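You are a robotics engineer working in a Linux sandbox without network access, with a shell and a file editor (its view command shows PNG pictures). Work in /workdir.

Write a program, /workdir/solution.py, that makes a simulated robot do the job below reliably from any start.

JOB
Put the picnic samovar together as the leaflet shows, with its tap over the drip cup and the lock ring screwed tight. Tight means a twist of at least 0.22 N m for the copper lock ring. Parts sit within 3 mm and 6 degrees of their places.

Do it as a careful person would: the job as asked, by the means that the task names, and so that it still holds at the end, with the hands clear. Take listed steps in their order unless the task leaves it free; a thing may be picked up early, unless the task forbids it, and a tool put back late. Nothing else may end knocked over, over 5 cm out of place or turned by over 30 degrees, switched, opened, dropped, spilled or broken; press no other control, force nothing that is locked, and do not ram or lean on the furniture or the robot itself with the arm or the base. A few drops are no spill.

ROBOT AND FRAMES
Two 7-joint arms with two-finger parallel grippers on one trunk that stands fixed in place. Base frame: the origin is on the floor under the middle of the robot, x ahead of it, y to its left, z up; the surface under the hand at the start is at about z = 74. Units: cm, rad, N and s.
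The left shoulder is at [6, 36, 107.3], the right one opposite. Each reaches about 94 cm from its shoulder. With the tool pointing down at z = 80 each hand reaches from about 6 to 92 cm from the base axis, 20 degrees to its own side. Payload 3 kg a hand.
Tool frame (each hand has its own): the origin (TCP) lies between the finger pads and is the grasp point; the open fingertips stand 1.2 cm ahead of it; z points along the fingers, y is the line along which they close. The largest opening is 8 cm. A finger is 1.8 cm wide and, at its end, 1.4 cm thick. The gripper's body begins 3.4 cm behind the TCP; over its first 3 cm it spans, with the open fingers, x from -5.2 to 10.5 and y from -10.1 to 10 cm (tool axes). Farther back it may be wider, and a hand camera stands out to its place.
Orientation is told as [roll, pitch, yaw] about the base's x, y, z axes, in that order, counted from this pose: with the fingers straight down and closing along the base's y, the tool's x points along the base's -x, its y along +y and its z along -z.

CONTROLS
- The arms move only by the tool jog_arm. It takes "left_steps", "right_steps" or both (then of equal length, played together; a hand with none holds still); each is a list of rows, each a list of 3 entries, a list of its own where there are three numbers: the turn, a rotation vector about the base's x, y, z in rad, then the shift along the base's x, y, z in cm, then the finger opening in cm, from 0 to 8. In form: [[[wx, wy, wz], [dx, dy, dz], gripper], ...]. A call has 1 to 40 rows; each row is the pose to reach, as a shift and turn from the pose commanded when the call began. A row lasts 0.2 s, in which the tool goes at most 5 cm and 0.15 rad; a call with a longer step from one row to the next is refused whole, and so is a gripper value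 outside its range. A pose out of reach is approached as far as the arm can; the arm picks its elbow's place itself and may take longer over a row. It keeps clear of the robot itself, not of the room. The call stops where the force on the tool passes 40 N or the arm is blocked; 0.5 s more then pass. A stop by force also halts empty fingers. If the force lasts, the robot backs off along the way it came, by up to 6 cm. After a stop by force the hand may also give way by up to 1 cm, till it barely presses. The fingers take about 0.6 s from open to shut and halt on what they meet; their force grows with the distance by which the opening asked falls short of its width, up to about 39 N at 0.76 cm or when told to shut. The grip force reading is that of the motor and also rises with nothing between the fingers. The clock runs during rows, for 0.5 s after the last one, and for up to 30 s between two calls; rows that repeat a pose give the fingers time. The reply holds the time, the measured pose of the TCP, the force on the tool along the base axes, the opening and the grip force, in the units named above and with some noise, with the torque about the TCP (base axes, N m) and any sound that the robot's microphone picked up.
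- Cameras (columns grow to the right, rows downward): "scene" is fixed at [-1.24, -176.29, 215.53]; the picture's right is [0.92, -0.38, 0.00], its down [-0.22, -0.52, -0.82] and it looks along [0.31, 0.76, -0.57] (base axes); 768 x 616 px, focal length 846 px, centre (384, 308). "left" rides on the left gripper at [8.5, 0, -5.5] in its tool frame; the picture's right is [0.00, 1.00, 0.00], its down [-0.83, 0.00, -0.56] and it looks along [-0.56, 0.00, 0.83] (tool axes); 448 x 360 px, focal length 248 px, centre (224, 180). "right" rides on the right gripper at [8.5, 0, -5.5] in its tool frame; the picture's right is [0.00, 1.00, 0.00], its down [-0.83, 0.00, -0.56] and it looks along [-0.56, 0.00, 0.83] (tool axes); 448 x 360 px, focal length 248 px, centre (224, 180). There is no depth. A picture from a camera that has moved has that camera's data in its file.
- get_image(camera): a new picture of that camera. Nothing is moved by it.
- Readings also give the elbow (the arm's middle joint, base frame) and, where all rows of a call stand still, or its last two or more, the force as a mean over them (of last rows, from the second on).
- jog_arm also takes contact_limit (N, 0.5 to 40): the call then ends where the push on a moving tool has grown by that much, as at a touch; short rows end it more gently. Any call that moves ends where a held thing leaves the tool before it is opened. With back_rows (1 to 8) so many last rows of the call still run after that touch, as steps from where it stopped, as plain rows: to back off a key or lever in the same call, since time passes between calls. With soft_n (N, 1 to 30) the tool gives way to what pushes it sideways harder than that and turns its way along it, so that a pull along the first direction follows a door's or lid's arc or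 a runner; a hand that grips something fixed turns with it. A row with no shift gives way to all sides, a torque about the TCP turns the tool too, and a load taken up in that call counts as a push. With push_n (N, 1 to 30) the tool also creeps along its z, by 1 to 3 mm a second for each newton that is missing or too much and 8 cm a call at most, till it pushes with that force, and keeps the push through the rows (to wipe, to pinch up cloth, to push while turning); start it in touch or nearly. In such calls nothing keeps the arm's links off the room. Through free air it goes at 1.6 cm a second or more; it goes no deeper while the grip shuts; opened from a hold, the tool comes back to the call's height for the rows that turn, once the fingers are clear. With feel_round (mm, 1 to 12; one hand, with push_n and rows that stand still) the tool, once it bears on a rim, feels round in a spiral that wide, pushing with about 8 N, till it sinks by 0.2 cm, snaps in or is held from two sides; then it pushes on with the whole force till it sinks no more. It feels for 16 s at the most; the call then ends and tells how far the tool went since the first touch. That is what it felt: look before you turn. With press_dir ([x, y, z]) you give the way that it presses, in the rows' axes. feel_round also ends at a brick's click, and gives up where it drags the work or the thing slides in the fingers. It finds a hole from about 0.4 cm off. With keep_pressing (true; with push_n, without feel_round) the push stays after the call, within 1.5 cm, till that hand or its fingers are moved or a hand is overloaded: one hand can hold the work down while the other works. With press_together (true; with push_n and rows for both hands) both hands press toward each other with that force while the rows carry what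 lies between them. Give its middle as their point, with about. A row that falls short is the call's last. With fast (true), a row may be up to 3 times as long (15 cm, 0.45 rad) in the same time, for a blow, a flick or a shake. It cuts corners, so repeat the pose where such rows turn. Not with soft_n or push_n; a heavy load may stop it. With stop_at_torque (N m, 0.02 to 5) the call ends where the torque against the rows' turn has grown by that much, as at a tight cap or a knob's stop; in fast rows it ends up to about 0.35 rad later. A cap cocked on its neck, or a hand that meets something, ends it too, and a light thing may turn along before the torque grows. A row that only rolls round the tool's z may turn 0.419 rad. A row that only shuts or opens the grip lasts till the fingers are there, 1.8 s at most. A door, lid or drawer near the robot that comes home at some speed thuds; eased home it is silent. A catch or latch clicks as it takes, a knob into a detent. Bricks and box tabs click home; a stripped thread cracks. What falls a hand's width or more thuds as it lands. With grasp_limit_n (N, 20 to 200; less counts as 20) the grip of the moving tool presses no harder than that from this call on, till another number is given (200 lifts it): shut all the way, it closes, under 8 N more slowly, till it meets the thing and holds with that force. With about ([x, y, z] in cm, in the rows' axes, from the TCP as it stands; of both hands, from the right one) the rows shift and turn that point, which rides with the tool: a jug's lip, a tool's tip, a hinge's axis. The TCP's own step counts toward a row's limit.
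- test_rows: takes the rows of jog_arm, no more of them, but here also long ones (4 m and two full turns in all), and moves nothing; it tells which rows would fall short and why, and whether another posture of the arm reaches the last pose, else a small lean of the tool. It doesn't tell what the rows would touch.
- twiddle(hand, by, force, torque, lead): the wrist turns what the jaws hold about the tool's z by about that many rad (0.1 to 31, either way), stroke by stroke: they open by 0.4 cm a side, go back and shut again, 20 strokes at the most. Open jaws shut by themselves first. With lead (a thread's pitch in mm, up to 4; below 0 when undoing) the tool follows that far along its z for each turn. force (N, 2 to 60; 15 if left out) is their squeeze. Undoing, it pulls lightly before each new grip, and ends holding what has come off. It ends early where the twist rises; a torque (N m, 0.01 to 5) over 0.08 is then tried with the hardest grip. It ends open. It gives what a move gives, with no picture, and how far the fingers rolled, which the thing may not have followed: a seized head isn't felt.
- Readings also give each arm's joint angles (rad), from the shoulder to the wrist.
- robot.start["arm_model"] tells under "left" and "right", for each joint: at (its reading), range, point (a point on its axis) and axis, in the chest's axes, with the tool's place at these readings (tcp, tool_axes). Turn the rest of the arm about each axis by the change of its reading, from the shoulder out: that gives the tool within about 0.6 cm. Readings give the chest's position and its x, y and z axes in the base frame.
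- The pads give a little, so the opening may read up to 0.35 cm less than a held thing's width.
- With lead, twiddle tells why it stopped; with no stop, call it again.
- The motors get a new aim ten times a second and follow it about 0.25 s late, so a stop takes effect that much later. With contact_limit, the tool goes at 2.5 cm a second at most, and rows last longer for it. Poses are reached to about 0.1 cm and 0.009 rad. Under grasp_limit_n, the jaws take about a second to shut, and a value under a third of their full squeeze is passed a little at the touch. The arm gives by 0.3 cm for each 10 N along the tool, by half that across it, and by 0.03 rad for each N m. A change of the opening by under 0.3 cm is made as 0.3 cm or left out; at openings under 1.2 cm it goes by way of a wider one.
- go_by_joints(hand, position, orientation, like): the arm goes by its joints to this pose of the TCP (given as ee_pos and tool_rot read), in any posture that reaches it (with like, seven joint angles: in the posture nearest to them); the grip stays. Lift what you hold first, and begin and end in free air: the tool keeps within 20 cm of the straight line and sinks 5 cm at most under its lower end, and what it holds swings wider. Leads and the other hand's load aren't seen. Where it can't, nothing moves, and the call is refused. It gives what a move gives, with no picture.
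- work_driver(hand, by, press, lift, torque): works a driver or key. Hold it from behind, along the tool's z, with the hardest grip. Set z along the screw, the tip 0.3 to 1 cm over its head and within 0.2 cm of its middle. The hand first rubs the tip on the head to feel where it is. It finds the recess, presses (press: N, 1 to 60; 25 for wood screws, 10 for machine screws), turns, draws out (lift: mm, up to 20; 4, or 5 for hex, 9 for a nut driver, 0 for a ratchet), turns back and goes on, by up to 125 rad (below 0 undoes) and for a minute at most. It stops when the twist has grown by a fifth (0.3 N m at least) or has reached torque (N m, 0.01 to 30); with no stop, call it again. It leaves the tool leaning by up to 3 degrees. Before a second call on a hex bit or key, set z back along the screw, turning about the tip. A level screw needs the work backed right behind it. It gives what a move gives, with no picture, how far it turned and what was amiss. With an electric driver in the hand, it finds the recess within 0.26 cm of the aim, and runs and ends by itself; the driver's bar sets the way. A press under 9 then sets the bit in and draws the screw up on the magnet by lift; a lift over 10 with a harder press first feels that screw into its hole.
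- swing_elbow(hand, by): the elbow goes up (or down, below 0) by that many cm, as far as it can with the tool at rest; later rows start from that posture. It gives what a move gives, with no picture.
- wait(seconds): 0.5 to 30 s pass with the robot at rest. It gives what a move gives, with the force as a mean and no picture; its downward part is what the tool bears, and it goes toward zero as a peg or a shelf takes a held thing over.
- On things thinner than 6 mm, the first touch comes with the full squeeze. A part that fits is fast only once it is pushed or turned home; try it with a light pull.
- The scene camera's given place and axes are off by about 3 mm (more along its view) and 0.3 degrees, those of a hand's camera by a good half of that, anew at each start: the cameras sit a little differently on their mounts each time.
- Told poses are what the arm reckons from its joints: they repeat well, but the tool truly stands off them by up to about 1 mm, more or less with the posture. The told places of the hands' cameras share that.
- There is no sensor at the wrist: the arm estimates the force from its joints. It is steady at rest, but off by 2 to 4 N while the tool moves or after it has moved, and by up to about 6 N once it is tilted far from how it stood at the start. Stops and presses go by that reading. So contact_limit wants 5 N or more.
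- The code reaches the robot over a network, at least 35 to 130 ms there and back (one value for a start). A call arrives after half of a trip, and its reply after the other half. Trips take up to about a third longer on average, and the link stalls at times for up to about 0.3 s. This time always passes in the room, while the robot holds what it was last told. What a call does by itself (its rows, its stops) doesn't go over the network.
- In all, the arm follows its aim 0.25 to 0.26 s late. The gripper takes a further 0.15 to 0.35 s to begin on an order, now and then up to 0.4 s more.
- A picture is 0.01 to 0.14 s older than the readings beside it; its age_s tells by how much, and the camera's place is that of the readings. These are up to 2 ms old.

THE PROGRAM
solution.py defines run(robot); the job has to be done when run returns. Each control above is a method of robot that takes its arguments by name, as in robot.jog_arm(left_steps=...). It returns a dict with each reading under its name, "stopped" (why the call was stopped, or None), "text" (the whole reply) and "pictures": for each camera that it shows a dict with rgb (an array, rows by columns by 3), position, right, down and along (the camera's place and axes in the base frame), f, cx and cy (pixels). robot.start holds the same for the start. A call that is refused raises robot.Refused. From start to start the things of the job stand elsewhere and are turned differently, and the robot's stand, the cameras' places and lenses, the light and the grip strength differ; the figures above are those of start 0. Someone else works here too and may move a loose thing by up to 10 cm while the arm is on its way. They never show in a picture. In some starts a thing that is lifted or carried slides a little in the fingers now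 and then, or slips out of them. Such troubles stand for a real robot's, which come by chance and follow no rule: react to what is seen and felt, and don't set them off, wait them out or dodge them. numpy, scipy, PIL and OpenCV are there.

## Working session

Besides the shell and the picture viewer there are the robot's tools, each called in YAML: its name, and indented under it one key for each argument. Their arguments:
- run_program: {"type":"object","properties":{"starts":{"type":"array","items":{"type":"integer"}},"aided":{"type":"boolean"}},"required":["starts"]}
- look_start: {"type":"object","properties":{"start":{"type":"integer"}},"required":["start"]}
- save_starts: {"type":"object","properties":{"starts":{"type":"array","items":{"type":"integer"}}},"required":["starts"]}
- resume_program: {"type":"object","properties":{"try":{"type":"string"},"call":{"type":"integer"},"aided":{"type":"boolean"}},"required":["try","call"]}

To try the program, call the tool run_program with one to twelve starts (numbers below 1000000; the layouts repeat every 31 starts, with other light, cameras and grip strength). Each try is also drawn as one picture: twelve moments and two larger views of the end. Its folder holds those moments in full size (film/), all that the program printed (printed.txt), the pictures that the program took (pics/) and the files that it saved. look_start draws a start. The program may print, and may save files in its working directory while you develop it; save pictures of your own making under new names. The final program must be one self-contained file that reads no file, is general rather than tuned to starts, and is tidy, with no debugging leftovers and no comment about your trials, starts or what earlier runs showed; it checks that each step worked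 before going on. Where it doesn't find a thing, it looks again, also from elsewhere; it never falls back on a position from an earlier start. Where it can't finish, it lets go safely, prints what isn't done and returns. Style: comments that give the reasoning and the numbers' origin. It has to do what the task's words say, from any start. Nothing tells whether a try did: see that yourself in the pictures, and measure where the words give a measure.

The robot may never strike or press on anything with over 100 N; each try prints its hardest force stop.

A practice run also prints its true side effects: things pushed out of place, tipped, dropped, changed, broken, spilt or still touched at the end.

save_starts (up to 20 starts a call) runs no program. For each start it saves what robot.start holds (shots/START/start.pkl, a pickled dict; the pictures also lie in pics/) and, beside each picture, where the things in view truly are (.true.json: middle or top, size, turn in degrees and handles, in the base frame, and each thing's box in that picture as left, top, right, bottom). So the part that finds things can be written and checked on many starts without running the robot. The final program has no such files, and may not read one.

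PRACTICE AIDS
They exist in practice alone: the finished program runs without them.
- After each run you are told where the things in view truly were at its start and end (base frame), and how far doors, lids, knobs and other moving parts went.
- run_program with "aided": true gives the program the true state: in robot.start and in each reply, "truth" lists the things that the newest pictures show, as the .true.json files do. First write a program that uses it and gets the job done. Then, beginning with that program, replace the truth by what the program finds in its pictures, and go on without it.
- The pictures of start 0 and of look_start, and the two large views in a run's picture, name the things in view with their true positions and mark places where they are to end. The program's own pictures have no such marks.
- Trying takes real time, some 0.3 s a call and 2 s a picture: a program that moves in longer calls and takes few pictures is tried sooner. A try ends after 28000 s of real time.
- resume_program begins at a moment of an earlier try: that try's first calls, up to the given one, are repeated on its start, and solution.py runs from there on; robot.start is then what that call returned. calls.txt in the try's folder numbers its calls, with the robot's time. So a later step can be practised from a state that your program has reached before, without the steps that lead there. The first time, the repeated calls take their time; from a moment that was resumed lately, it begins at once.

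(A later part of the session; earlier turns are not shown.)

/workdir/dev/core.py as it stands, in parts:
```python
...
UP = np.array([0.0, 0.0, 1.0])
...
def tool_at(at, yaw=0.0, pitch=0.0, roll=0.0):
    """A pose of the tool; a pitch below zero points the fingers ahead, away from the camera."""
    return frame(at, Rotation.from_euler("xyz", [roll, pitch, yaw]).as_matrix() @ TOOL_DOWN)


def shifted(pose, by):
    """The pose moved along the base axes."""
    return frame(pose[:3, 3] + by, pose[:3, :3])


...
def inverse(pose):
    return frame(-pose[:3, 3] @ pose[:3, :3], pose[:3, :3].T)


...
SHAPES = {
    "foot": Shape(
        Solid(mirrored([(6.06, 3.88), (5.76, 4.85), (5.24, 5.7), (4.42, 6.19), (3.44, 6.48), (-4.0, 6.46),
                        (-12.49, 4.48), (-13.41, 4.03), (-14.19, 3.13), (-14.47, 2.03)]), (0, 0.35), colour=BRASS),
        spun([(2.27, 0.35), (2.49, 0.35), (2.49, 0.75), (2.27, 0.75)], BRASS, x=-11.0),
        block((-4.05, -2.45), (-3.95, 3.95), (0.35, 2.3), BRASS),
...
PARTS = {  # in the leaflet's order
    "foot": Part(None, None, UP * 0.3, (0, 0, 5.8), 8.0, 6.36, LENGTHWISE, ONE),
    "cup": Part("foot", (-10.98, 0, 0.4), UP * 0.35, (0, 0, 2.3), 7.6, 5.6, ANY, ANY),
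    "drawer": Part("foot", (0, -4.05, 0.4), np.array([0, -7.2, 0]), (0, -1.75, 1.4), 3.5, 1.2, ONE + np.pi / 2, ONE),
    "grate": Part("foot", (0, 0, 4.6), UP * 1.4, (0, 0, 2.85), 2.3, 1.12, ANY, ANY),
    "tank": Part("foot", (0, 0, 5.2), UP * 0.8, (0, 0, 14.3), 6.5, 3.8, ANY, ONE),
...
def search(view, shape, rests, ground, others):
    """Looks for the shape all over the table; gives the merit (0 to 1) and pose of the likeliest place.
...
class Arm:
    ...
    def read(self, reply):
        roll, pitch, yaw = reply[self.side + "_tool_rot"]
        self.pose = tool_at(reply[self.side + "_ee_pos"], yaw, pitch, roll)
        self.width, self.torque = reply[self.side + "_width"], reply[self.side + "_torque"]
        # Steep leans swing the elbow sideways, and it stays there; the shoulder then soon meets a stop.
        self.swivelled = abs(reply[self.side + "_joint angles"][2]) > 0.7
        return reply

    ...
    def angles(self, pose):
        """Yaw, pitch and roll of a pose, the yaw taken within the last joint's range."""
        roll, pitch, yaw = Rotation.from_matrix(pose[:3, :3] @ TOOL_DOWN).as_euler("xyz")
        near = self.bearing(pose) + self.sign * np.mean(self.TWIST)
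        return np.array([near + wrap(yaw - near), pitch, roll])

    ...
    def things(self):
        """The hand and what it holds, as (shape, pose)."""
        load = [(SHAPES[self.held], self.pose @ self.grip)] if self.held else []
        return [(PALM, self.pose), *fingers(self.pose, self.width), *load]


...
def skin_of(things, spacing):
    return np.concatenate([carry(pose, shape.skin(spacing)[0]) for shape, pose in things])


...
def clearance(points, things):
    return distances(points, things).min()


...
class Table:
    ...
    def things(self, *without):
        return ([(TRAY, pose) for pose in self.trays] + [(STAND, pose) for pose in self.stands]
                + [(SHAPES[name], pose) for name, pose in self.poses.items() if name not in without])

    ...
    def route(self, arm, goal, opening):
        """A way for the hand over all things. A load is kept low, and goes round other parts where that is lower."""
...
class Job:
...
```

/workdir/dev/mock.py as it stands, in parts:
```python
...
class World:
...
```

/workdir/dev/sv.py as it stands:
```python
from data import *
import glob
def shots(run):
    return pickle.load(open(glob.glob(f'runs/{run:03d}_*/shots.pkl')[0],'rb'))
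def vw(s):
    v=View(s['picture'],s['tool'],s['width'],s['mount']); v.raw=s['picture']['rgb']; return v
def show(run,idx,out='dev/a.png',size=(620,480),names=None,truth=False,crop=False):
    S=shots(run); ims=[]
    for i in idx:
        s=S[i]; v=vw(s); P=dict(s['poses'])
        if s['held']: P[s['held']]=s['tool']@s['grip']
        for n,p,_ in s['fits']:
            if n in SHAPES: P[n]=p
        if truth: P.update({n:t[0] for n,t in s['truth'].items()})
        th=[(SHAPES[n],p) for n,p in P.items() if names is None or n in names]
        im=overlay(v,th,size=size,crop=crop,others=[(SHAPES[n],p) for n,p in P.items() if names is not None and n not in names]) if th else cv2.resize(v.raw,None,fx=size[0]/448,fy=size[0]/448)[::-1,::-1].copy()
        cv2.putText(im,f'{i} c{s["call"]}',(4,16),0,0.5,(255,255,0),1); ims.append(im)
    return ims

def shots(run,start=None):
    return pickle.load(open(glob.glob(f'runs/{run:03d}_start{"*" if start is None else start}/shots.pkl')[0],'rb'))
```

View /workdir/runs/030_start10/film.png

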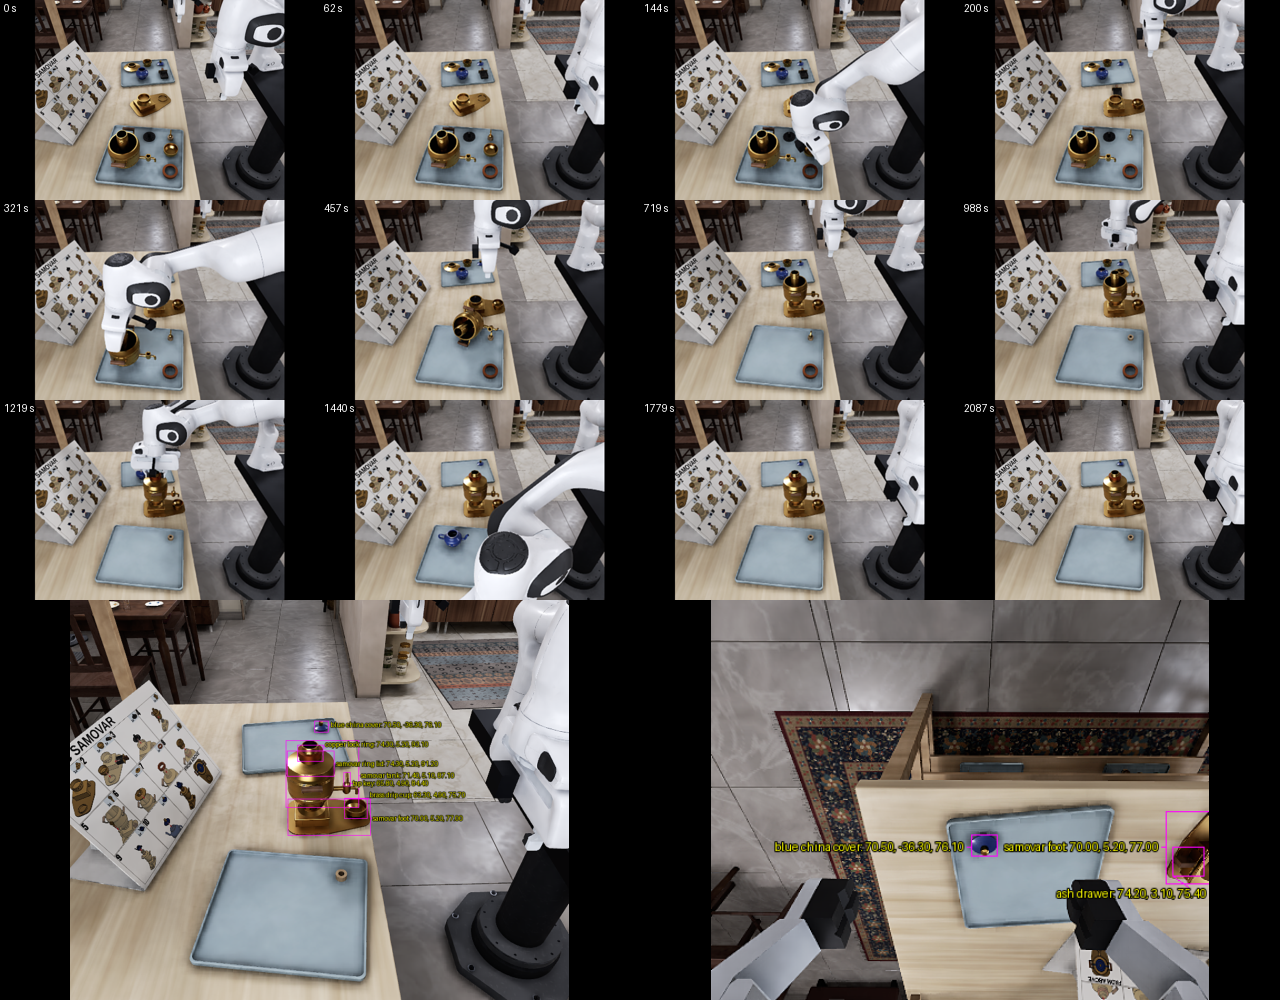

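```bash
cd /workdir && cat > dev/t.py <<'E'
import glob,re,numpy as np
for d in sorted(glob.glob('runs/0[123]*')):
    try: L=open(d+'/log.txt').read().split('\n')
    except: continue
    for i,l in enumerate(L):
        if 'slipped out' in l and 'MISHAP' in l and 'MISHAP' not in L[i-1] and not any('FORCED' in x for x in L[i-3:i]):
            J=[x for x in L[max(0,i-12):i] if 'jog_' in x][-3:]
            def f(x):
                m=re.search(r"jog_ (\w) (\d+) .*?\[([-\d., ]+)\] \[.*?\] F \[(.*?)\] w ([\d.]+) ([\d.]+) ?(stopped in row \d+)?",x)
                return f"{m[2]}r [{m[3]}] w{m[5]} g{m[6]} {(m[7] or '')[11:]}{' thud' if 'thud' in x else ''}"
            print(d[5:],l.split('the ')[1].split()[0],' | '.join(f(x) for x in J[-2:]))
E
python dev/t.py
```

```text
015_start4 ring 1r [62.99, 36.04, 79.22] w5.59 g0.2  | 17r [63.21, 35.41, 79.02] w0.09 g0.0 row 1
016_start1 grate 2r [72.39, 10.92, 82.0] w1.1 g44.8  | 7r [73.89, -1.51, 86.0] w0.0 g35.4 row 7
016_start10 foot 3r [80.09, 3.83, 79.91] w6.37 g39.7  | 3r [80.06, 3.85, 81.84] w5.25 g0.0 row 3
016_start10 foot 3r [80.06, 3.85, 81.84] w5.25 g0.0 row 3 | 1r [80.06, 3.88, 82.42] w0.0 g27.3 
016_start12 foot 3r [83.63, -7.87, 82.07] w6.36 g25.6  | 13r [79.78, -4.56, 82.11] w0.0 g19.3 row 6
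016_start12 grate 2r [72.0, 15.13, 81.93] w1.13 g26.2  | 9r [75.19, -0.3, 86.44] w0.0 g20.3 row 9
016_start2 lid 3r [84.71, -39.08, 79.49] w4.93 g34.7  | 2r [84.77, -39.11, 83.19] w2.7 g0.1 row 2
016_start2 lid 2r [84.77, -39.11, 83.19] w2.7 g0.1 row 2 | 1r [84.8, -38.98, 83.13] w0.0 g24.7 
016_start7 cup 2r [67.68, 31.7, 81.65] w5.59 g37.2  | 19r [66.87, 26.58, 84.57] w0.0 g8.3 row 4
019_start12 foot 3r [83.67, -7.8, 81.17] w6.36 g25.4  | 13r [76.41, -1.69, 82.38] w0.0 g19.0 row 10
024_start11 drawer 1r [66.26, -35.59, 78.37] w1.2 g28.6  | 9r [64.73, -25.18, 80.1] w0.0 g20.6 row 4
024_start13 foot 3r [78.75, -12.64, 80.83] w6.37 g21.1  | 11r [71.38, -6.69, 82.28] w0.88 g0.0 row 11
024_start2 tank 3r [80.65, 32.33, 90.28] w3.66 g35.0  | 13r [79.34, 7.85, 94.0] w0.0 g26.7 row 10
024_start4 cover 3r [64.16, -40.5, 79.06] w1.29 g40.1  | 20r [61.17, -29.0, 79.55] w0.0 g31.1 row 5
024_start6 grate 2r [64.92, -0.54, 79.33] w4.5 g21.8  | 12r [70.28, 7.19, 79.31] w0.0 g17.6 
024_start7 grate 2r [76.47, 23.93, 82.37] w1.11 g37.3  | 13r [67.62, 14.67, 79.41] w0.0 g27.0 row 7
024_start7 ring 1r [68.11, 40.17, 77.98] w5.51 g36.5  | 17r [68.59, 16.81, 90.62] w0.0 g19.2 row 11 thud
028_start1 crown 3r [74.35, -49.36, 78.68] w5.74 g44.6  | 23r [66.63, -39.21, 79.31] w0.0 g34.8 row 5
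028_start13 foot 3r [78.76, -12.72, 80.92] w6.37 g20.9  | 11r [71.42, -6.62, 82.16] w0.0 g17.2 row 11
028_start18 foot 3r [79.43, -5.62, 80.93] w6.36 g20.7  | 13r [74.83, -2.73, 82.43] w3.96 g0.0 row 13
028_start19 tank 3r [80.12, 29.28, 90.38] w3.67 g23.8  | 13r [80.83, 14.96, 90.94] w0.0 g18.3 row 6
030_start10 foot 3r [80.09, 3.85, 79.87] w6.37 g40.4  | 3r [80.06, 3.83, 81.31] w1.36 g0.0 row 3
030_start10 tank 3r [74.16, 5.23, 99.4] w3.65 g39.6  | 11r [80.97, 21.26, 91.53] w0.0 g31.2 row 10
030_start10 pot 17r [74.12, 5.26, 106.88] w3.42 g0.0  | 2r [74.13, 5.36, 106.78] w2.63 g0.0 row 1
030_start10 pot 3r [83.75, 26.97, 82.52] w4.45 g39.8  | 17r [74.14, 5.21, 106.77] w3.44 g0.1 row 17 thud
030_start14 foot 3r [79.16, -10.31, 81.17] w6.36 g41.6  | 10r [73.9, -5.21, 81.66] w3.26 g0.1 row 8
030_start40 lid 22r [75.52, 0.12, 101.46] w4.84 g43.2  | 2r [75.5, 0.12, 101.51] w3.86 g0.0 row 1
030_start42 key 3r [64.24, 16.95, 80.11] w2.45 g25.9  | 2r [64.22, 16.92, 82.65] w0.0 g20.8 row 2
```

```bash
cd /workdir && cat > dev/t.py <<'E'
import sys; sys.path.append('dev')
from sv import *
from mock import World
np.set_printoptions(suppress=True,precision=2,linewidth=200)
def chk(k,idx,name,side,start,end):
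    S=shots(30,k); s=S[idx]
    job=Job(World(k,{})); T=job.table; T.poses=dict(s['poses']); T.trays=s['trays']; T.stands=s['stands']; T.seated=s['seated']
    arm=job.arms[side]; arm.grip=inverse(s['tool'])@T.poses.pop(name); arm.held=name; arm.width=PARTS[name].width
    arm.pose=shifted(s['tool'],UP*1.5); goal=tool_at(end[0],end[1][2],end[1][1],end[1][0])
    way=T.route(arm,goal,arm.width)
    for p in way[::2]+[goal]: print(p[:3,3],arm.angles(p),'gap',round(clearance(skin_of([(SHAPES[name],p@arm.grip)],0.3),T.things()),2))
chk(10,164,'pot',1,None,([74.12, 5.26, 106.88],[0.003, -0.203, 0.557]))
E
python dev/t.py; grep -n -B12 -A3 "MISHAP in put the lid slipped" runs/030_start40/log.txt | cut -c1-220
```

```text
[ 81.76 -21.2   82.6 ] [ 0.59 -0.2   0.01] gap 1.5
[ 78.65 -20.05  82.3 ] [ 0.59 -0.2   0.01] gap 1.2
[ 75.67 -18.86  83.1 ] [ 0.59 -0.2   0.01] gap 1.72
[ 72.93 -17.61  83.1 ] [ 0.59 -0.2   0.01] gap 1.2
[ 70.56 -16.24  83.1 ] [ 0.58 -0.2   0.01] gap 1.2
[ 68.64 -14.75  83.1 ] [ 0.58 -0.2   0.01] gap 1.2
[ 67.25 -13.11  85.94] [ 0.58 -0.2   0.01] gap 3.0
[ 66.41 -11.3   89.04] [ 0.58 -0.2   0.01] gap 3.0
[66.15 -9.33 92.15] [ 0.57 -0.2   0.  ] gap 3.0
[66.46 -7.19 95.26] [ 0.57 -0.2   0.  ] gap 3.0
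[67.29 -4.9  98.36] [ 0.57 -0.2   0.  ] gap 3.0
[ 68.57  -2.49 101.47] [ 0.57 -0.2   0.  ] gap 2.64
[ 70.21   0.04 104.5 ] [ 0.56 -0.2   0.  ] gap 1.84
[ 72.1    2.63 104.51] [ 0.56 -0.2   0.  ] gap 1.14
[ 74.12   5.26 106.88] [ 0.56 -0.2   0.  ] gap 2.85
[ 74.12   5.26 106.88] [ 0.56 -0.2   0.  ] gap 2.85
418-[190   338]     fit lid [48] s0.1 sup 0.85 sh 1.00 n317 [ 81.35 -42.86  74.69] h0.0 t0.0 d[0.01 0.   0.09] ERR [ 0.05 -0.06  0.09] h0.0 tt0
419-[191   340]   jog_ r 5 {'contact_limit': 8} [81.31, -42.89, 77.55] [0.004, -0.096, -0.262] F [0.8, -0.7, -0.5] w 7.53 0.1  
420-[192   340]   look 49 right
421-[192   340]     fit lid [49] s0.1 sup 0.88 sh 0.93 n277 [ 81.35 -42.86  74.67] h0.0 t0.0 d[-0.   -0.    0.07] ERR [ 0.05 -0.06  0.07] h0.0 tt0
422-[192   340]     watch crown:0.68/0.2 lid:0.88/0.9
423-[193   342]   jog_ r 3  [81.32, -42.85, 77.54] [-0.002, -0.101, -0.26] F [0.0, -0.4, 0.3] w 4.87 43.9  
424-[194   344]   jog_ r 3  [81.3, -42.85, 78.95] [-0.002, -0.101, -0.26] F [0.6, -0.7, -1.9] w 4.87 43.8  
425-[194   344] WAY_OUT [0. 0. 0.]
426-[194   344] PUT right 
427-[195   345]   jog_ r 2  [81.29, -42.92, 81.35] [-0.002, -0.101, -0.262] F [1.6, -0.7, -2.5] w 4.87 43.6  
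428-[196   350]   jog_ r 22  [75.52, 0.12, 101.46] [-0.002, -0.098, 0.501] F [2.5, -0.5, -1.6] w 4.84 43.2  
429-[197   350]   jog_ r 2  [75.5, 0.12, 101.51] [-0.002, -0.099, 0.501] F [1.5, -0.3, -0.8] w 3.86 0.0 stopped in row 1 (right hand): the held thing left the tool; the commanded pose is now the measured one 
430:[197   350] MISHAP in put the lid slipped out of the fingers
431-[197   350] FREE_HANDS
432-[198   352]   jog_ l 2  [45.91, 40.01, 105.04] [0.002, -0.003, 0.0] F [1.4, 0.8, 0.8] w 8.01 0.2  
433-[199   353]   jog_ r 3  [75.48, 0.11, 103.97] [-0.002, -0.099, 0.501] F [1.6, -1.2, -0.3] w 0.0 34.1  
```

```bash
cd /workdir; wc -l src/*.py; cat src/a_head.py src/b_geom.py
```

```text
    12 src/a_head.py
   306 src/b_geom.py
   122 src/c_parts.py
   381 src/d_sight.py
   131 src/e_arm.py
   459 src/f_table.py
   595 src/g_job.py
  2006 total
"""Assembles the picnic samovar (draft header)."""
import collections
import contextlib
import copy
import functools
import itertools

import cv2
import numpy as np
from scipy.ndimage import gaussian_filter
from scipy.spatial.transform import Rotation

# ---------------------------------------------------------------- frames

UP = np.array([0.0, 0.0, 1.0])
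TOOL_DOWN = np.diag([-1.0, 1.0, -1.0])  # tool axes at roll = pitch = yaw = 0


def frame(at=(0, 0, 0), axes=np.eye(3)):
    """A pose as a 4 x 4 matrix."""
    pose = np.eye(4)
    pose[:3, :3], pose[:3, 3] = axes, at
    return pose


def turn(vector):
    return Rotation.from_rotvec(vector).as_matrix()


def turn_vector(axes):
    return Rotation.from_matrix(axes).as_rotvec()


def upright(x, y, z, heading=0.0):
    return frame((x, y, z), turn(UP * heading))


def tool_at(at, yaw=0.0, pitch=0.0, roll=0.0):
    """A pose of the tool; a pitch below zero points the fingers ahead, away from the camera."""
    return frame(at, Rotation.from_euler("xyz", [roll, pitch, yaw]).as_matrix() @ TOOL_DOWN)


def shifted(pose, by):
    """The pose moved along the base axes."""
    return frame(pose[:3, 3] + by, pose[:3, :3])


def at_height(pose, z):
    return shifted(pose, UP * (z - pose[2, 3]))


def carry(pose, points):
    return np.asarray(points, float) @ pose[:3, :3].T + pose[:3, 3]


def inverse(pose):
    return frame(-pose[:3, 3] @ pose[:3, :3], pose[:3, :3].T)


def heading_of(pose):
    return np.arctan2(pose[1, 0] - pose[0, 1], pose[0, 0] + pose[1, 1])


def tilt_of(pose):
    return np.arccos(np.clip(pose[2, 2], -1, 1))


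def lean_of(tool):
    return np.pi - tilt_of(tool)


def wrap(angle):
    return (angle + np.pi) % (2 * np.pi) - np.pi


def thinned(count, most):
    return np.linspace(0, count - 1, min(count, most)).astype(int)


def unit(vectors):
    return vectors / np.maximum(np.linalg.norm(vectors, axis=-1, keepdims=True), 1e-9)


# ---------------------------------------------------------------- solids

class Solid:
    """A flat outline, spun round z (as radius, height) or, with span, pulled along z.

    It tells the distance to its surface, for clearances and for what hides what, and the
    edges that it shows to a camera.
    """
    CELL = 0.025    # cm a cell of the distance table, a tenth of the thinnest wall
    BORDER = 1.0    # cm of table round the outline
    SPACING = 0.25  # cm between edge points, some four pixels in a close view
    CREASE = 0.5    # rad: a flatter corner shows as an edge only in profile

    def __init__(self, outline, span=None, pose=np.eye(4), colour=None):
        corners = np.array(outline, float)
        ahead = np.roll(corners, -1, 0)
        if (corners[:, 0] * ahead[:, 1] - corners[:, 1] * ahead[:, 0]).sum() < 0:
            corners = corners[::-1]
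        self.corners, self.span, self.pose, self.colour = corners, span, pose, colour
        self.sides = np.roll(corners, -1, 0) - corners
        self.normals = unit(self.sides[:, ::-1] * [1, -1])
        self.sharp = (self.normals * np.roll(self.normals, 1, 0)).sum(1) < np.cos(self.CREASE)
        low, high = corners.min(0), corners.max(0)
        if span is None:
            self.box = np.array([[-high[0], -high[0], low[1]], [high[0], high[0], high[1]]])
        else:
            self.box = np.array([[*low, span[0]], [*high, span[1]]])
        self.origin = low - self.BORDER
        self.table = None

    def _make_table(self):
        size = np.ceil((self.corners.max(0) + self.BORDER - self.origin) / self.CELL).astype(int)
        outlines = [self.corners]
        if self.span is None:  # with its mirror image, so that the axis is no surface
            outlines.append(self.corners * [-1, 1])
        inside = np.zeros(size[::-1], np.uint8)
        for outline in outlines:
            cv2.fillPoly(inside, [np.int32((outline - self.origin) / self.CELL * 16)], 1, shift=4)
        self.table = self.CELL * (cv2.distanceTransform(1 - inside, cv2.DIST_L2, 5)
                                  - cv2.distanceTransform(inside, cv2.DIST_L2, 5)).T

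    def _distance(self, local):
        if self.table is None:
            self._make_table()
        x, y, z = local[..., 0], local[..., 1], local[..., 2]
        a, b = (np.hypot(x, y), z) if self.span is None else (x, y)
        a, b = (a - self.origin[0]) / self.CELL + 0.5, (b - self.origin[1]) / self.CELL + 0.5
        i, j = np.clip(a, 0, self.table.shape[0] - 1), np.clip(b, 0, self.table.shape[1] - 1)
        gap = self.table[i.astype(int), j.astype(int)] + 0.7 * self.CELL * np.hypot(a - i, b - j)
        if self.span is not None:
            gap = np.maximum(gap, np.maximum(self.span[0] - z, z - self.span[1]))
        return gap

    def distance(self, points):
        """Signed distance of points in the part's frame, below zero inside."""
        return self._distance(carry(inverse(self.pose), points))

    def hides(self, points, eye):
        """Which of the points lie behind this solid, seen from the eye."""
        back = inverse(self.pose)
        start, eye = carry(back, points), carry(back, eye)
        way = unit(eye - start) + 1e-9
        limits = (self.box[:, None] - start) / way
        # The first 0.1 cm are skipped, as an edge point lies on its own solid.
        enter = np.maximum(limits.min(0).max(1), 0.1)
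        leave = np.minimum(limits.max(0).min(1), np.linalg.norm(eye - start, axis=1))
        hidden = np.zeros(len(start), bool)
        hit = np.flatnonzero(leave > enter)
        if len(hit):
            length = (leave - enter)[hit]
            steps = enter[hit, None] + length[:, None] * np.linspace(0, 1, int(length.max() / 0.15) + 3)
            along = start[hit, None] + steps[..., None] * way[hit, None]
            hidden[hit] = self._distance(along).min(1) < -0.05
        return hidden

    def _line(self, a, b, profile):
        count = max(1, int(round(np.linalg.norm(b - a) / self.SPACING)))
        points = a + (np.arange(count)[:, None] + 0.5) / count * (b - a)
        return points, np.tile(unit(b - a), (count, 1)), np.full(count, profile)

    def _spun_edges(self, eye):
        reach, bearing = max(np.hypot(*eye[:2]), 1e-6), np.arctan2(eye[1], eye[0])
        for k, (r, z) in enumerate(self.corners):
            if r > 0:
                count = max(12, int(2 * np.pi * r / self.SPACING))
                angle = np.arange(count) * 2 * np.pi / count
                out = reach * np.cos(angle - bearing) - r
                one, two = (n[0] * out + n[1] * (eye[2] - z) > 0 for n in self.normals[[k - 1, k]])
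                keep = (one != two) | (one & self.sharp[k])
                c, s = np.cos(angle[keep]), np.sin(angle[keep])
                yield np.c_[r * c, r * s, z + 0 * c], np.c_[-s, c, 0 * c], (one != two)[keep]
            # A cone's flank shows its profile where the line of sight grazes it.
            (nr, nz), (r2, z2) = self.normals[k], self.corners[k] + self.sides[k]
            if nr > 0.05 and abs(graze := (r - nz * (eye[2] - z) / nr) / reach) < 1:
                for angle in bearing + np.arccos(graze) * np.array([-1, 1]):
                    c, s = np.cos(angle), np.sin(angle)
                    yield self._line(np.array([r * c, r * s, z]), np.array([r2 * c, r2 * s, z2]), True)

    def _pulled_edges(self, eye):
        front = ((eye[:2] - self.corners) * self.normals).sum(1) > 0
        ends = (self.span[0], eye[2] < self.span[0]), (self.span[1], eye[2] > self.span[1])
        for k, corner in enumerate(self.corners):
            for z, seen in ends:
                if seen or front[k]:
                    yield self._line(np.r_[corner, z], np.r_[corner + self.sides[k], z], seen != front[k])
            if front[k] != front[k - 1] or (front[k] and self.sharp[k]):
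                yield self._line(np.r_[corner, self.span[0]], np.r_[corner, self.span[1]], front[k] != front[k - 1])

    def edges(self, eye):
        """Points, directions and in-profile flags of the edges that face the eye."""
        eye = carry(inverse(self.pose), eye)
        pieces = list(self._spun_edges(eye) if self.span is None else self._pulled_edges(eye))
        if not pieces:
            return np.zeros((0, 3)), np.zeros((0, 3)), np.zeros(0, bool)
        points, ways, profile = (np.concatenate(column) for column in zip(*pieces))
        return carry(self.pose, points), ways @ self.pose[:3, :3].T, profile

    @functools.cache
    def skin(self, spacing):
        """Points spread over the surface, with their outward normals."""
        points, normals = [], []
        for corner, side, normal in zip(self.corners, self.sides, self.normals):
            count = int(np.linalg.norm(side) / spacing) + 1
            for a, b in corner + np.arange(count)[:, None] / count * side:
                if self.span is None:
                    angle = np.linspace(0, 2 * np.pi, int(2 * np.pi * a / spacing) + 1, endpoint=False)
                    c, s = np.cos(angle), np.sin(angle)
                    points.append(np.c_[a * c, a * s, b + 0 * c])
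                    normals.append(np.c_[normal[0] * c, normal[0] * s, normal[1] + 0 * c])
                else:
                    z = np.linspace(*self.span, int((self.span[1] - self.span[0]) / spacing) + 2)
                    points.append(np.c_[a + 0 * z, b + 0 * z, z])
                    normals.append(np.tile([*normal, 0], (len(z), 1)))
        if self.span is not None:
            grid = np.array(list(itertools.product(
                *(np.arange(low + spacing / 2, high, spacing) for low, high in self.box.T[:2])))).reshape(-1, 2)
            for z, side in zip(self.span, (-1, 1)):
                face = np.c_[grid, np.full(len(grid), z)]
                points.append(face[self._distance(face) <= 1e-6])
                normals.append(np.tile(UP * side, (len(points[-1]), 1)))
        return carry(self.pose, np.concatenate(points)), np.concatenate(normals) @ self.pose[:3, :3].T


def spun(outline, colour, x=0.0):
    return Solid(outline, pose=frame((x, 0, 0)), colour=colour)


def block(x, y, z, colour=None):
    return Solid([(x[0], y[0]), (x[1], y[0]), (x[1], y[1]), (x[0], y[1])], z, colour=colour)


def slab(outline, x, colour=None):
    """An outline in (y, z), pulled along x."""
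    return Solid(outline, x, frame(axes=np.roll(np.eye(3), 1, 0)), colour)


def tube(path, radius, colour):
    """Round rods from point to point."""
    rods = []
    for a, b in zip(np.array(path[:-1], float), np.array(path[1:], float)):
        length = np.linalg.norm(b - a)
        axes = Rotation.align_vectors([b - a], [UP])[0].as_matrix()
        rods.append(Solid([(0, 0), (radius, 0), (radius, length), (0, length)], pose=frame(a, axes), colour=colour))
    return rods


def mirrored(half):
    """An outline from its half with y >= 0."""
    return half + [(x, -y) for x, y in half[::-1] if y > 0]


class Shape:
    """A rigid thing made of solids."""
    SIDE_STEP = (0.35, 0.2)  # rad; the outline hardly changes within half of that

    def __init__(self, *solids):
        self.solids = solids
        ends = np.concatenate([carry(s.pose, list(itertools.product(*s.box.T))) for s in solids])
        self.middle = (ends.min(0) + ends.max(0)) / 2
        self.radius, self.top = np.linalg.norm(ends - self.middle, axis=1).max(), ends[:, 2].max()
        self.round = all(s.span is None and np.allclose(s.pose, np.eye(4)) for s in solids)

    @staticmethod
    def joined(things):
        """One shape of several (shape, pose)."""
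        solids = [(copy.copy(solid), pose) for shape, pose in things for solid in shape.solids]
        for solid, pose in solids:
            solid.pose = pose @ solid.pose
        return Shape(*(solid for solid, _ in solids))

    def distance(self, points):
        return np.min([solid.distance(points) for solid in self.solids], 0)

    def hides(self, points, eye):
        way = unit(points - eye)
        grazing = np.linalg.norm(np.cross(way, self.middle - eye), axis=1) < self.radius
        hidden = np.zeros(len(points), bool)
        for solid in self.solids * bool(grazing.any()):
            rest = grazing & ~hidden
            hidden[rest] = solid.hides(points[rest], eye)
        return hidden

    def edges(self, eye):
        points, ways, profile = (np.concatenate(c) for c in zip(*(s.edges(eye) for s in self.solids)))
        seen = ~self.hides(points, eye)
        return points[seen], ways[seen], profile[seen]

    def side_of(self, eyes):
        """From which side each eye sees the shape, in steps of SIDE_STEP round it and up."""
        x, y, z = (eyes - self.middle).T
        return np.rint(np.c_[np.arctan2(y, x), np.arctan2(z, np.hypot(x, y))] / self.SIDE_STEP).astype(int)

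    @functools.cache
    def outline_from(self, side):
        """A few of the edge points seen from that side, at the 35 cm of a view over the table."""
        bearing, rise = np.multiply(side, self.SIDE_STEP)
        way = np.array([np.cos(bearing) * np.cos(rise), np.sin(bearing) * np.cos(rise), np.sin(rise)])
        points, ways, _ = self.edges(self.middle + 35 * way)
        every = int(self.radius / 2.5) + 1
        return points[::every], ways[::every]

    @functools.cache
    def sketch_from(self, side):
        """The same as one array, with an equal count of points from every side."""
        outline = np.array(self.outline_from(side))
        return outline[:, np.linspace(0, outline.shape[1] - 1, 64).astype(int)]

    @functools.cache
    def skin(self, spacing=0.5):
        """Points spread over the surface, their normals and their materials."""
        skins = [solid.skin(spacing) for solid in self.solids]
        colours = [s.colour for s, (points, _) in zip(self.solids, skins) for _ in points]
        return (*(np.concatenate(column) for column in zip(*skins)), np.array(colours))
```

```bash
cd /workdir; cat src/c_parts.py
```

```text
# ---------------------------------------------------------------- the parts
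# Sizes were measured in close pictures. Each part's origin is on its axis, at its underside;
# x points away from the tap, and y to the side of the pot's spout.

BRASS, COPPER, IRON, CHINA, WOOD, ENAMEL = range(6)

SHAPES = {
    "foot": Shape(
        Solid(mirrored([(6.06, 3.88), (5.76, 4.85), (5.24, 5.7), (4.42, 6.19), (3.44, 6.48), (-4.0, 6.46),
                        (-12.49, 4.48), (-13.41, 4.03), (-14.19, 3.13), (-14.47, 2.03)]), (0, 0.35), colour=BRASS),
        spun([(2.27, 0.35), (2.49, 0.35), (2.49, 0.75), (2.27, 0.75)], BRASS, x=-11.0),
        block((-4.05, -2.45), (-3.95, 3.95), (0.35, 2.3), BRASS),
        block((2.45, 4.05), (-3.95, 3.95), (0.35, 2.3), BRASS),
        block((-4.1, 4.1), (-4.0, 4.0), (2.3, 2.73), BRASS),
        spun([(0, 2.73), (3.39, 2.73), (3.39, 2.97), (2.34, 3.62), (3.1, 4.6), (3.2, 6.0), (2.74, 6.0), (2.76, 4.6),
              (0, 4.6)], BRASS)),
    "cup": Shape(
        spun([(0, 0), (1.95, 0), (2.03, 0.74), (2.77, 1.26), (2.85, 2.6), (2.58, 2.6), (2.51, 1.31), (1.79, 0.59),
              (0, 0.59)], BRASS)),
    "drawer": Shape(
        Solid(mirrored([(0, 2.12), (1.73, 2.12), (1.73, 1.9), (0.25, 1.9)]), (0, 6.55),
              frame(axes=np.roll(np.eye(3), 2, 0)), IRON),
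        *(block((-1.9, 1.9), y, (0.25, 1.73), IRON) for y in ((0, 0.22), (6.33, 6.55))),
        block((-2.67, 2.67), (-0.26, 0), (0, 1.95), BRASS), block((-0.58, 0.58), (-2.78, -0.26), (0.14, 1.9), WOOD)),
    "grate": Shape(
        spun([(0, 0), (2.6, 0), (2.6, 0.5), (0.56, 0.5), (0.56, 2.65), (0.42, 2.8), (0, 2.8)], IRON)),
    "tank": Shape(
        spun([(0, 0), (2.58, 0), (2.62, 0.7), (4.73, 2.56), (5.31, 3.56), (5.43, 7.05), (5.61, 9.63), (5.05, 11.2),
              (4.61, 11.2), (4.61, 4.0), (1.9, 3.0), (1.9, 15.8), (1.55, 15.8), (1.55, 3.0), (0, 3.0)], BRASS),
        spun([(0, 2.2), (0.98, 2.2), (0.98, 4.6), (0.65, 4.6), (0.58, 2.6), (0, 2.6)], BRASS, x=-8.51),
        *tube([(-5.0, 0, 3.39), (-7.6, 0, 3.39)], 0.5, BRASS),
        *tube([(-9.4, 0, 3.39), (-10.5, 0, 3.39), (-11.0, 0, 2.9), (-11.0, 0, 1.55)], 0.36, BRASS),
        *(rod for y in (-1, 1) for rod in tube([(-2.37, 7.8 * y, 9.62), (2.37, 7.8 * y, 9.62)], 0.63, WOOD)),
        *(rod for y in (-1, 1) for x in (-2.0, 2.0)
          for rod in tube([(x, 5.2 * y, 7.9), (x, 6.9 * y, 8.1), (x, 7.7 * y, 9.3)], 0.25, BRASS))),
    "key": Shape(
        spun([(0, 0), (0.5, 0), (0.5, 2.0), (0.74, 2.07), (0.41, 2.61), (0, 2.61)], BRASS),
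        slab([(0.5, 2.55), (1.28, 3.61), (1.1, 4.57), (0, 5.18), (-1.1, 4.57), (-1.28, 3.61), (-0.5, 2.55)],
             (-0.24, 0.24), BRASS)),
    "lid": Shape(
        spun([(1.95, 0), (4.5, 0), (4.5, 0.5), (5.2, 0.5), (5.2, 0.77), (2.5, 1.48), (2.5, 2.6), (1.95, 2.6)], BRASS)),
    "ring": Shape(
        spun([(1.94, 0), (2.77, 0), (2.77, 1.2), (1.94, 1.2)], COPPER)),
    "crown": Shape(
        spun([(2.0, 0), (2.33, 0), (2.29, 1.74), (2.88, 2.21), (2.9, 3.1), (2.43, 3.1), (2.2, 2.2), (1.73, 2.2),
              (1.75, 1.37), (2.0, 1.37)], BRASS)),
    "pot": Shape(
        spun([(0, 0), (2.08, 0), (2.13, 1.02), (3.37, 1.93), (3.69, 3.01), (3.47, 3.99), (2.22, 5.1), (2.2, 5.87),
              (1.82, 5.87), (1.82, 2.0), (0, 2.0)], CHINA),
        *tube([(0, 3.5, 2.63), (0, 4.95, 3.1), (0, 5.5, 4.7), (0, 6.25, 5.55)], 0.41, CHINA),
        *tube([(0, -3.1, 4.43), (0, -4.8, 4.82), (0, -5.68, 4.17), (0, -5.35, 2.75), (0, -3.5, 2.1)], 0.34, CHINA)),
    "cover": Shape(
        spun([(0, 0), (1.66, 0), (1.7, 0.6), (2.2, 0.6), (2.25, 0.89), (0.55, 1.5), (0, 1.5)], CHINA),
        spun([(0, 1.5), (0.5, 1.5), (0.67, 1.75), (0.68, 2.68), (0.4, 3.0), (0, 3.0)], BRASS)),
}
FOOT_BODY = Shape(*SHAPES["foot"].solids[2:])  # without the plate, on which a fallen part may lie
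STAND = Shape(spun([(0.6, 0), (1.2, 0), (1.2, 1.2), (0.6, 1.2)], WOOD))  # holds the key upright on its tray
KEY_IN_STAND = Shape(*SHAPES["key"].solids, *STAND.solids)
TRAY_HALF = np.array([15.5, 13.5])
TRAY = Shape(
    block((-15.2, 15.2), (-13.2, 13.2), (0, 0.6), ENAMEL),
    *(block(sorted((14.9 * x, 15.5 * x)), (-13.5, 13.5), (0, 1.4), ENAMEL) for x in (-1, 1)),
    *(block((-15.5, 15.5), sorted((12.9 * y, 13.5 * y)), (0, 1.4), ENAMEL) for y in (-1, 1)))

# on, seat: the part that it goes on, and where in that part's frame. entry: from where, counted from
# the seat, it slides in. hold: the grasp point. opening, width: of the fingers, round it and on it.
# closing: the tool's yaws against the part that suit its faces. alike: the turns that change nothing.
# cants: tips of the closing line. The key's bow has seven sides and rolls between level pads; tipped
# by the slope of a side, one pad lies on that side and the other on the corner opposite.
Part = collections.namedtuple("Part", "on seat entry hold opening width closing alike cants", defaults=[(0,)])
ANY, HALF, ONE = np.arange(24) * np.pi / 12, np.array([0, np.pi]), np.zeros(1)
# The foot's weight lies toward the cup's end, and would tip it round pads that close across it.
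LENGTHWISE = ANY[np.abs(np.sin(ANY)) > 0.8]
PARTS = {  # in the leaflet's order
    "foot": Part(None, None, UP * 0.3, (0, 0, 5.8), 8.0, 6.36, LENGTHWISE, ONE),
    "cup": Part("foot", (-10.98, 0, 0.4), UP * 0.35, (0, 0, 2.3), 7.6, 5.6, ANY, ANY),
    "drawer": Part("foot", (0, -4.05, 0.4), np.array([0, -7.2, 0]), (0, -1.75, 1.4), 3.5, 1.2, ONE + np.pi / 2, ONE),
    "grate": Part("foot", (0, 0, 4.6), UP * 1.4, (0, 0, 2.85), 2.3, 1.12, ANY, ANY),
    "tank": Part("foot", (0, 0, 5.2), UP * 0.8, (0, 0, 14.3), 6.5, 3.8, ANY, ONE),
    "key": Part("tank", (-8.51, 0, 2.6), UP * 2.0, (0, 0, 3.75), 4.5, 2.46, HALF, HALF, (-0.18, 0.18)),
    "lid": Part("tank", (0, 0, 10.7), UP * 5.1, (0, 0, 2.85), 7.5, 4.93, ANY, ANY),
    "ring": Part("tank", (0, 0, 13.9), UP * 1.9, (0, 0, 1.35), 7.5, 5.57, ANY, ANY),
    "crown": Part("tank", (0, 0, 14.5), UP * 1.3, (0, 0, 2.6), 7.6, 5.74, ANY, ANY),
    "pot": Part("crown", (0, 0, 2.2), UP * 0.9, (0, 0, 6.4), 6.4, 4.45, ANY, ONE),
    "cover": Part("pot", (0, 0, 5.2), UP * 0.6, (0, 0, 2.9), 3.5, 1.29, ANY, ANY),
}
# Where a part that has fallen over can be pinched. face: the yaw of the closing line against the part, which
# also turns the point; None where any yaw will do.
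Waist = collections.namedtuple("Waist", "point width face cant", defaults=[None, 0])
WAISTS = {
    "cup": [Waist((0, 0, 2.0), 5.62)],
    "drawer": [Waist((-1.6, 0, 1.0), 1.18, np.pi / 2), *(Waist((x, 0, 0.9), 4.24, np.pi / 2) for x in (1.5, 5.3))],
    "grate": [Waist((0, 0, 2.0), 1.12), Waist((0, 0, 0.25), 5.2)],
    "tank": [Waist((0, 0, 14.5), 3.8)],
    "key": [*(Waist((0, 0, 3.9), 2.46, 0, cant) for cant in PARTS["key"].cants), Waist((0, 0, 3.9), 0.48, np.pi / 2)],
    "lid": [Waist((0, 0, 2.1), 4.95), *(Waist((0, y, 0.6), 3.25) for y in (3.57, -3.57))],
    "ring": [Waist((0, 0, 0.6), 5.55)],
    "crown": [Waist((0, 0, 2.6), 5.76)],
    "pot": [Waist((0, 0, 5.9), 4.43), Waist((0, 0, 3.1), 7.36)],
    "cover": [Waist((0, 0, 2.4), 1.32), Waist((0, 0, 0.75), 4.45)],
}
LOOKALIKES = ("cup", "ring", "crown")  # all round, 5.6 to 5.8 cm wide and of a warm colour
RING_TRAVEL = 0.6  # from where its thread begins till it bears on the lid
RING_PITCH = 0.2   # a turn, right-handed
HANDLE, HANDLE_LENGTH = (0, 7.8, 9.62), 5.66  # the middle of the tank's left handle; its length between the pads

# The hand in the tool's frame, from the task's figures and from the other hand's pictures.
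FINGER = Shape(slab([(0, 1.2), (1.4, 1.2), (1.4, -0.35), (2.6, -2.1), (2.6, -3.4), (1.3, -3.4), (1.6, -2.1),
                     (0.75, -0.6), (0, -0.6)], (-0.9, 0.9)))
PAD_EDGES = np.array([[(0.75, 0.3, 1.04), (0.75, 0.78, 1.04)], [(0.75, 1.025, 0.94), (0.75, 1.025, -0.52)],
                      [(0.65, 0.775, -0.62), (-0.65, 0.775, -0.62)], [(-0.75, 0.25, -0.62), (-0.75, 0.68, -0.62)]])
PALM = Shape(
    block((-2.1, 2.1), (-10.3, 10.3), (-11.0, -3.4)), block((-5.2, -2.1), (-1.4, 1.4), (-8.0, -4.5)),
    block((7.9, 10.6), (-1.3, 1.3), (-8.1, -5.1)), block((2.1, 7.9), (-1.0, 1.0), (-10.0, -7.0)),
    spun([(0, -27.0), (6.0, -27.0), (4.4, -10.5), (0, -10.5)], None))


def fingers(tool, opening):
    """Both fingers, as (shape, pose)."""
    return [(FINGER, tool @ upright(0, 0, 0, half) @ frame((0, opening / 2, 0))) for half in (0, np.pi)]
```

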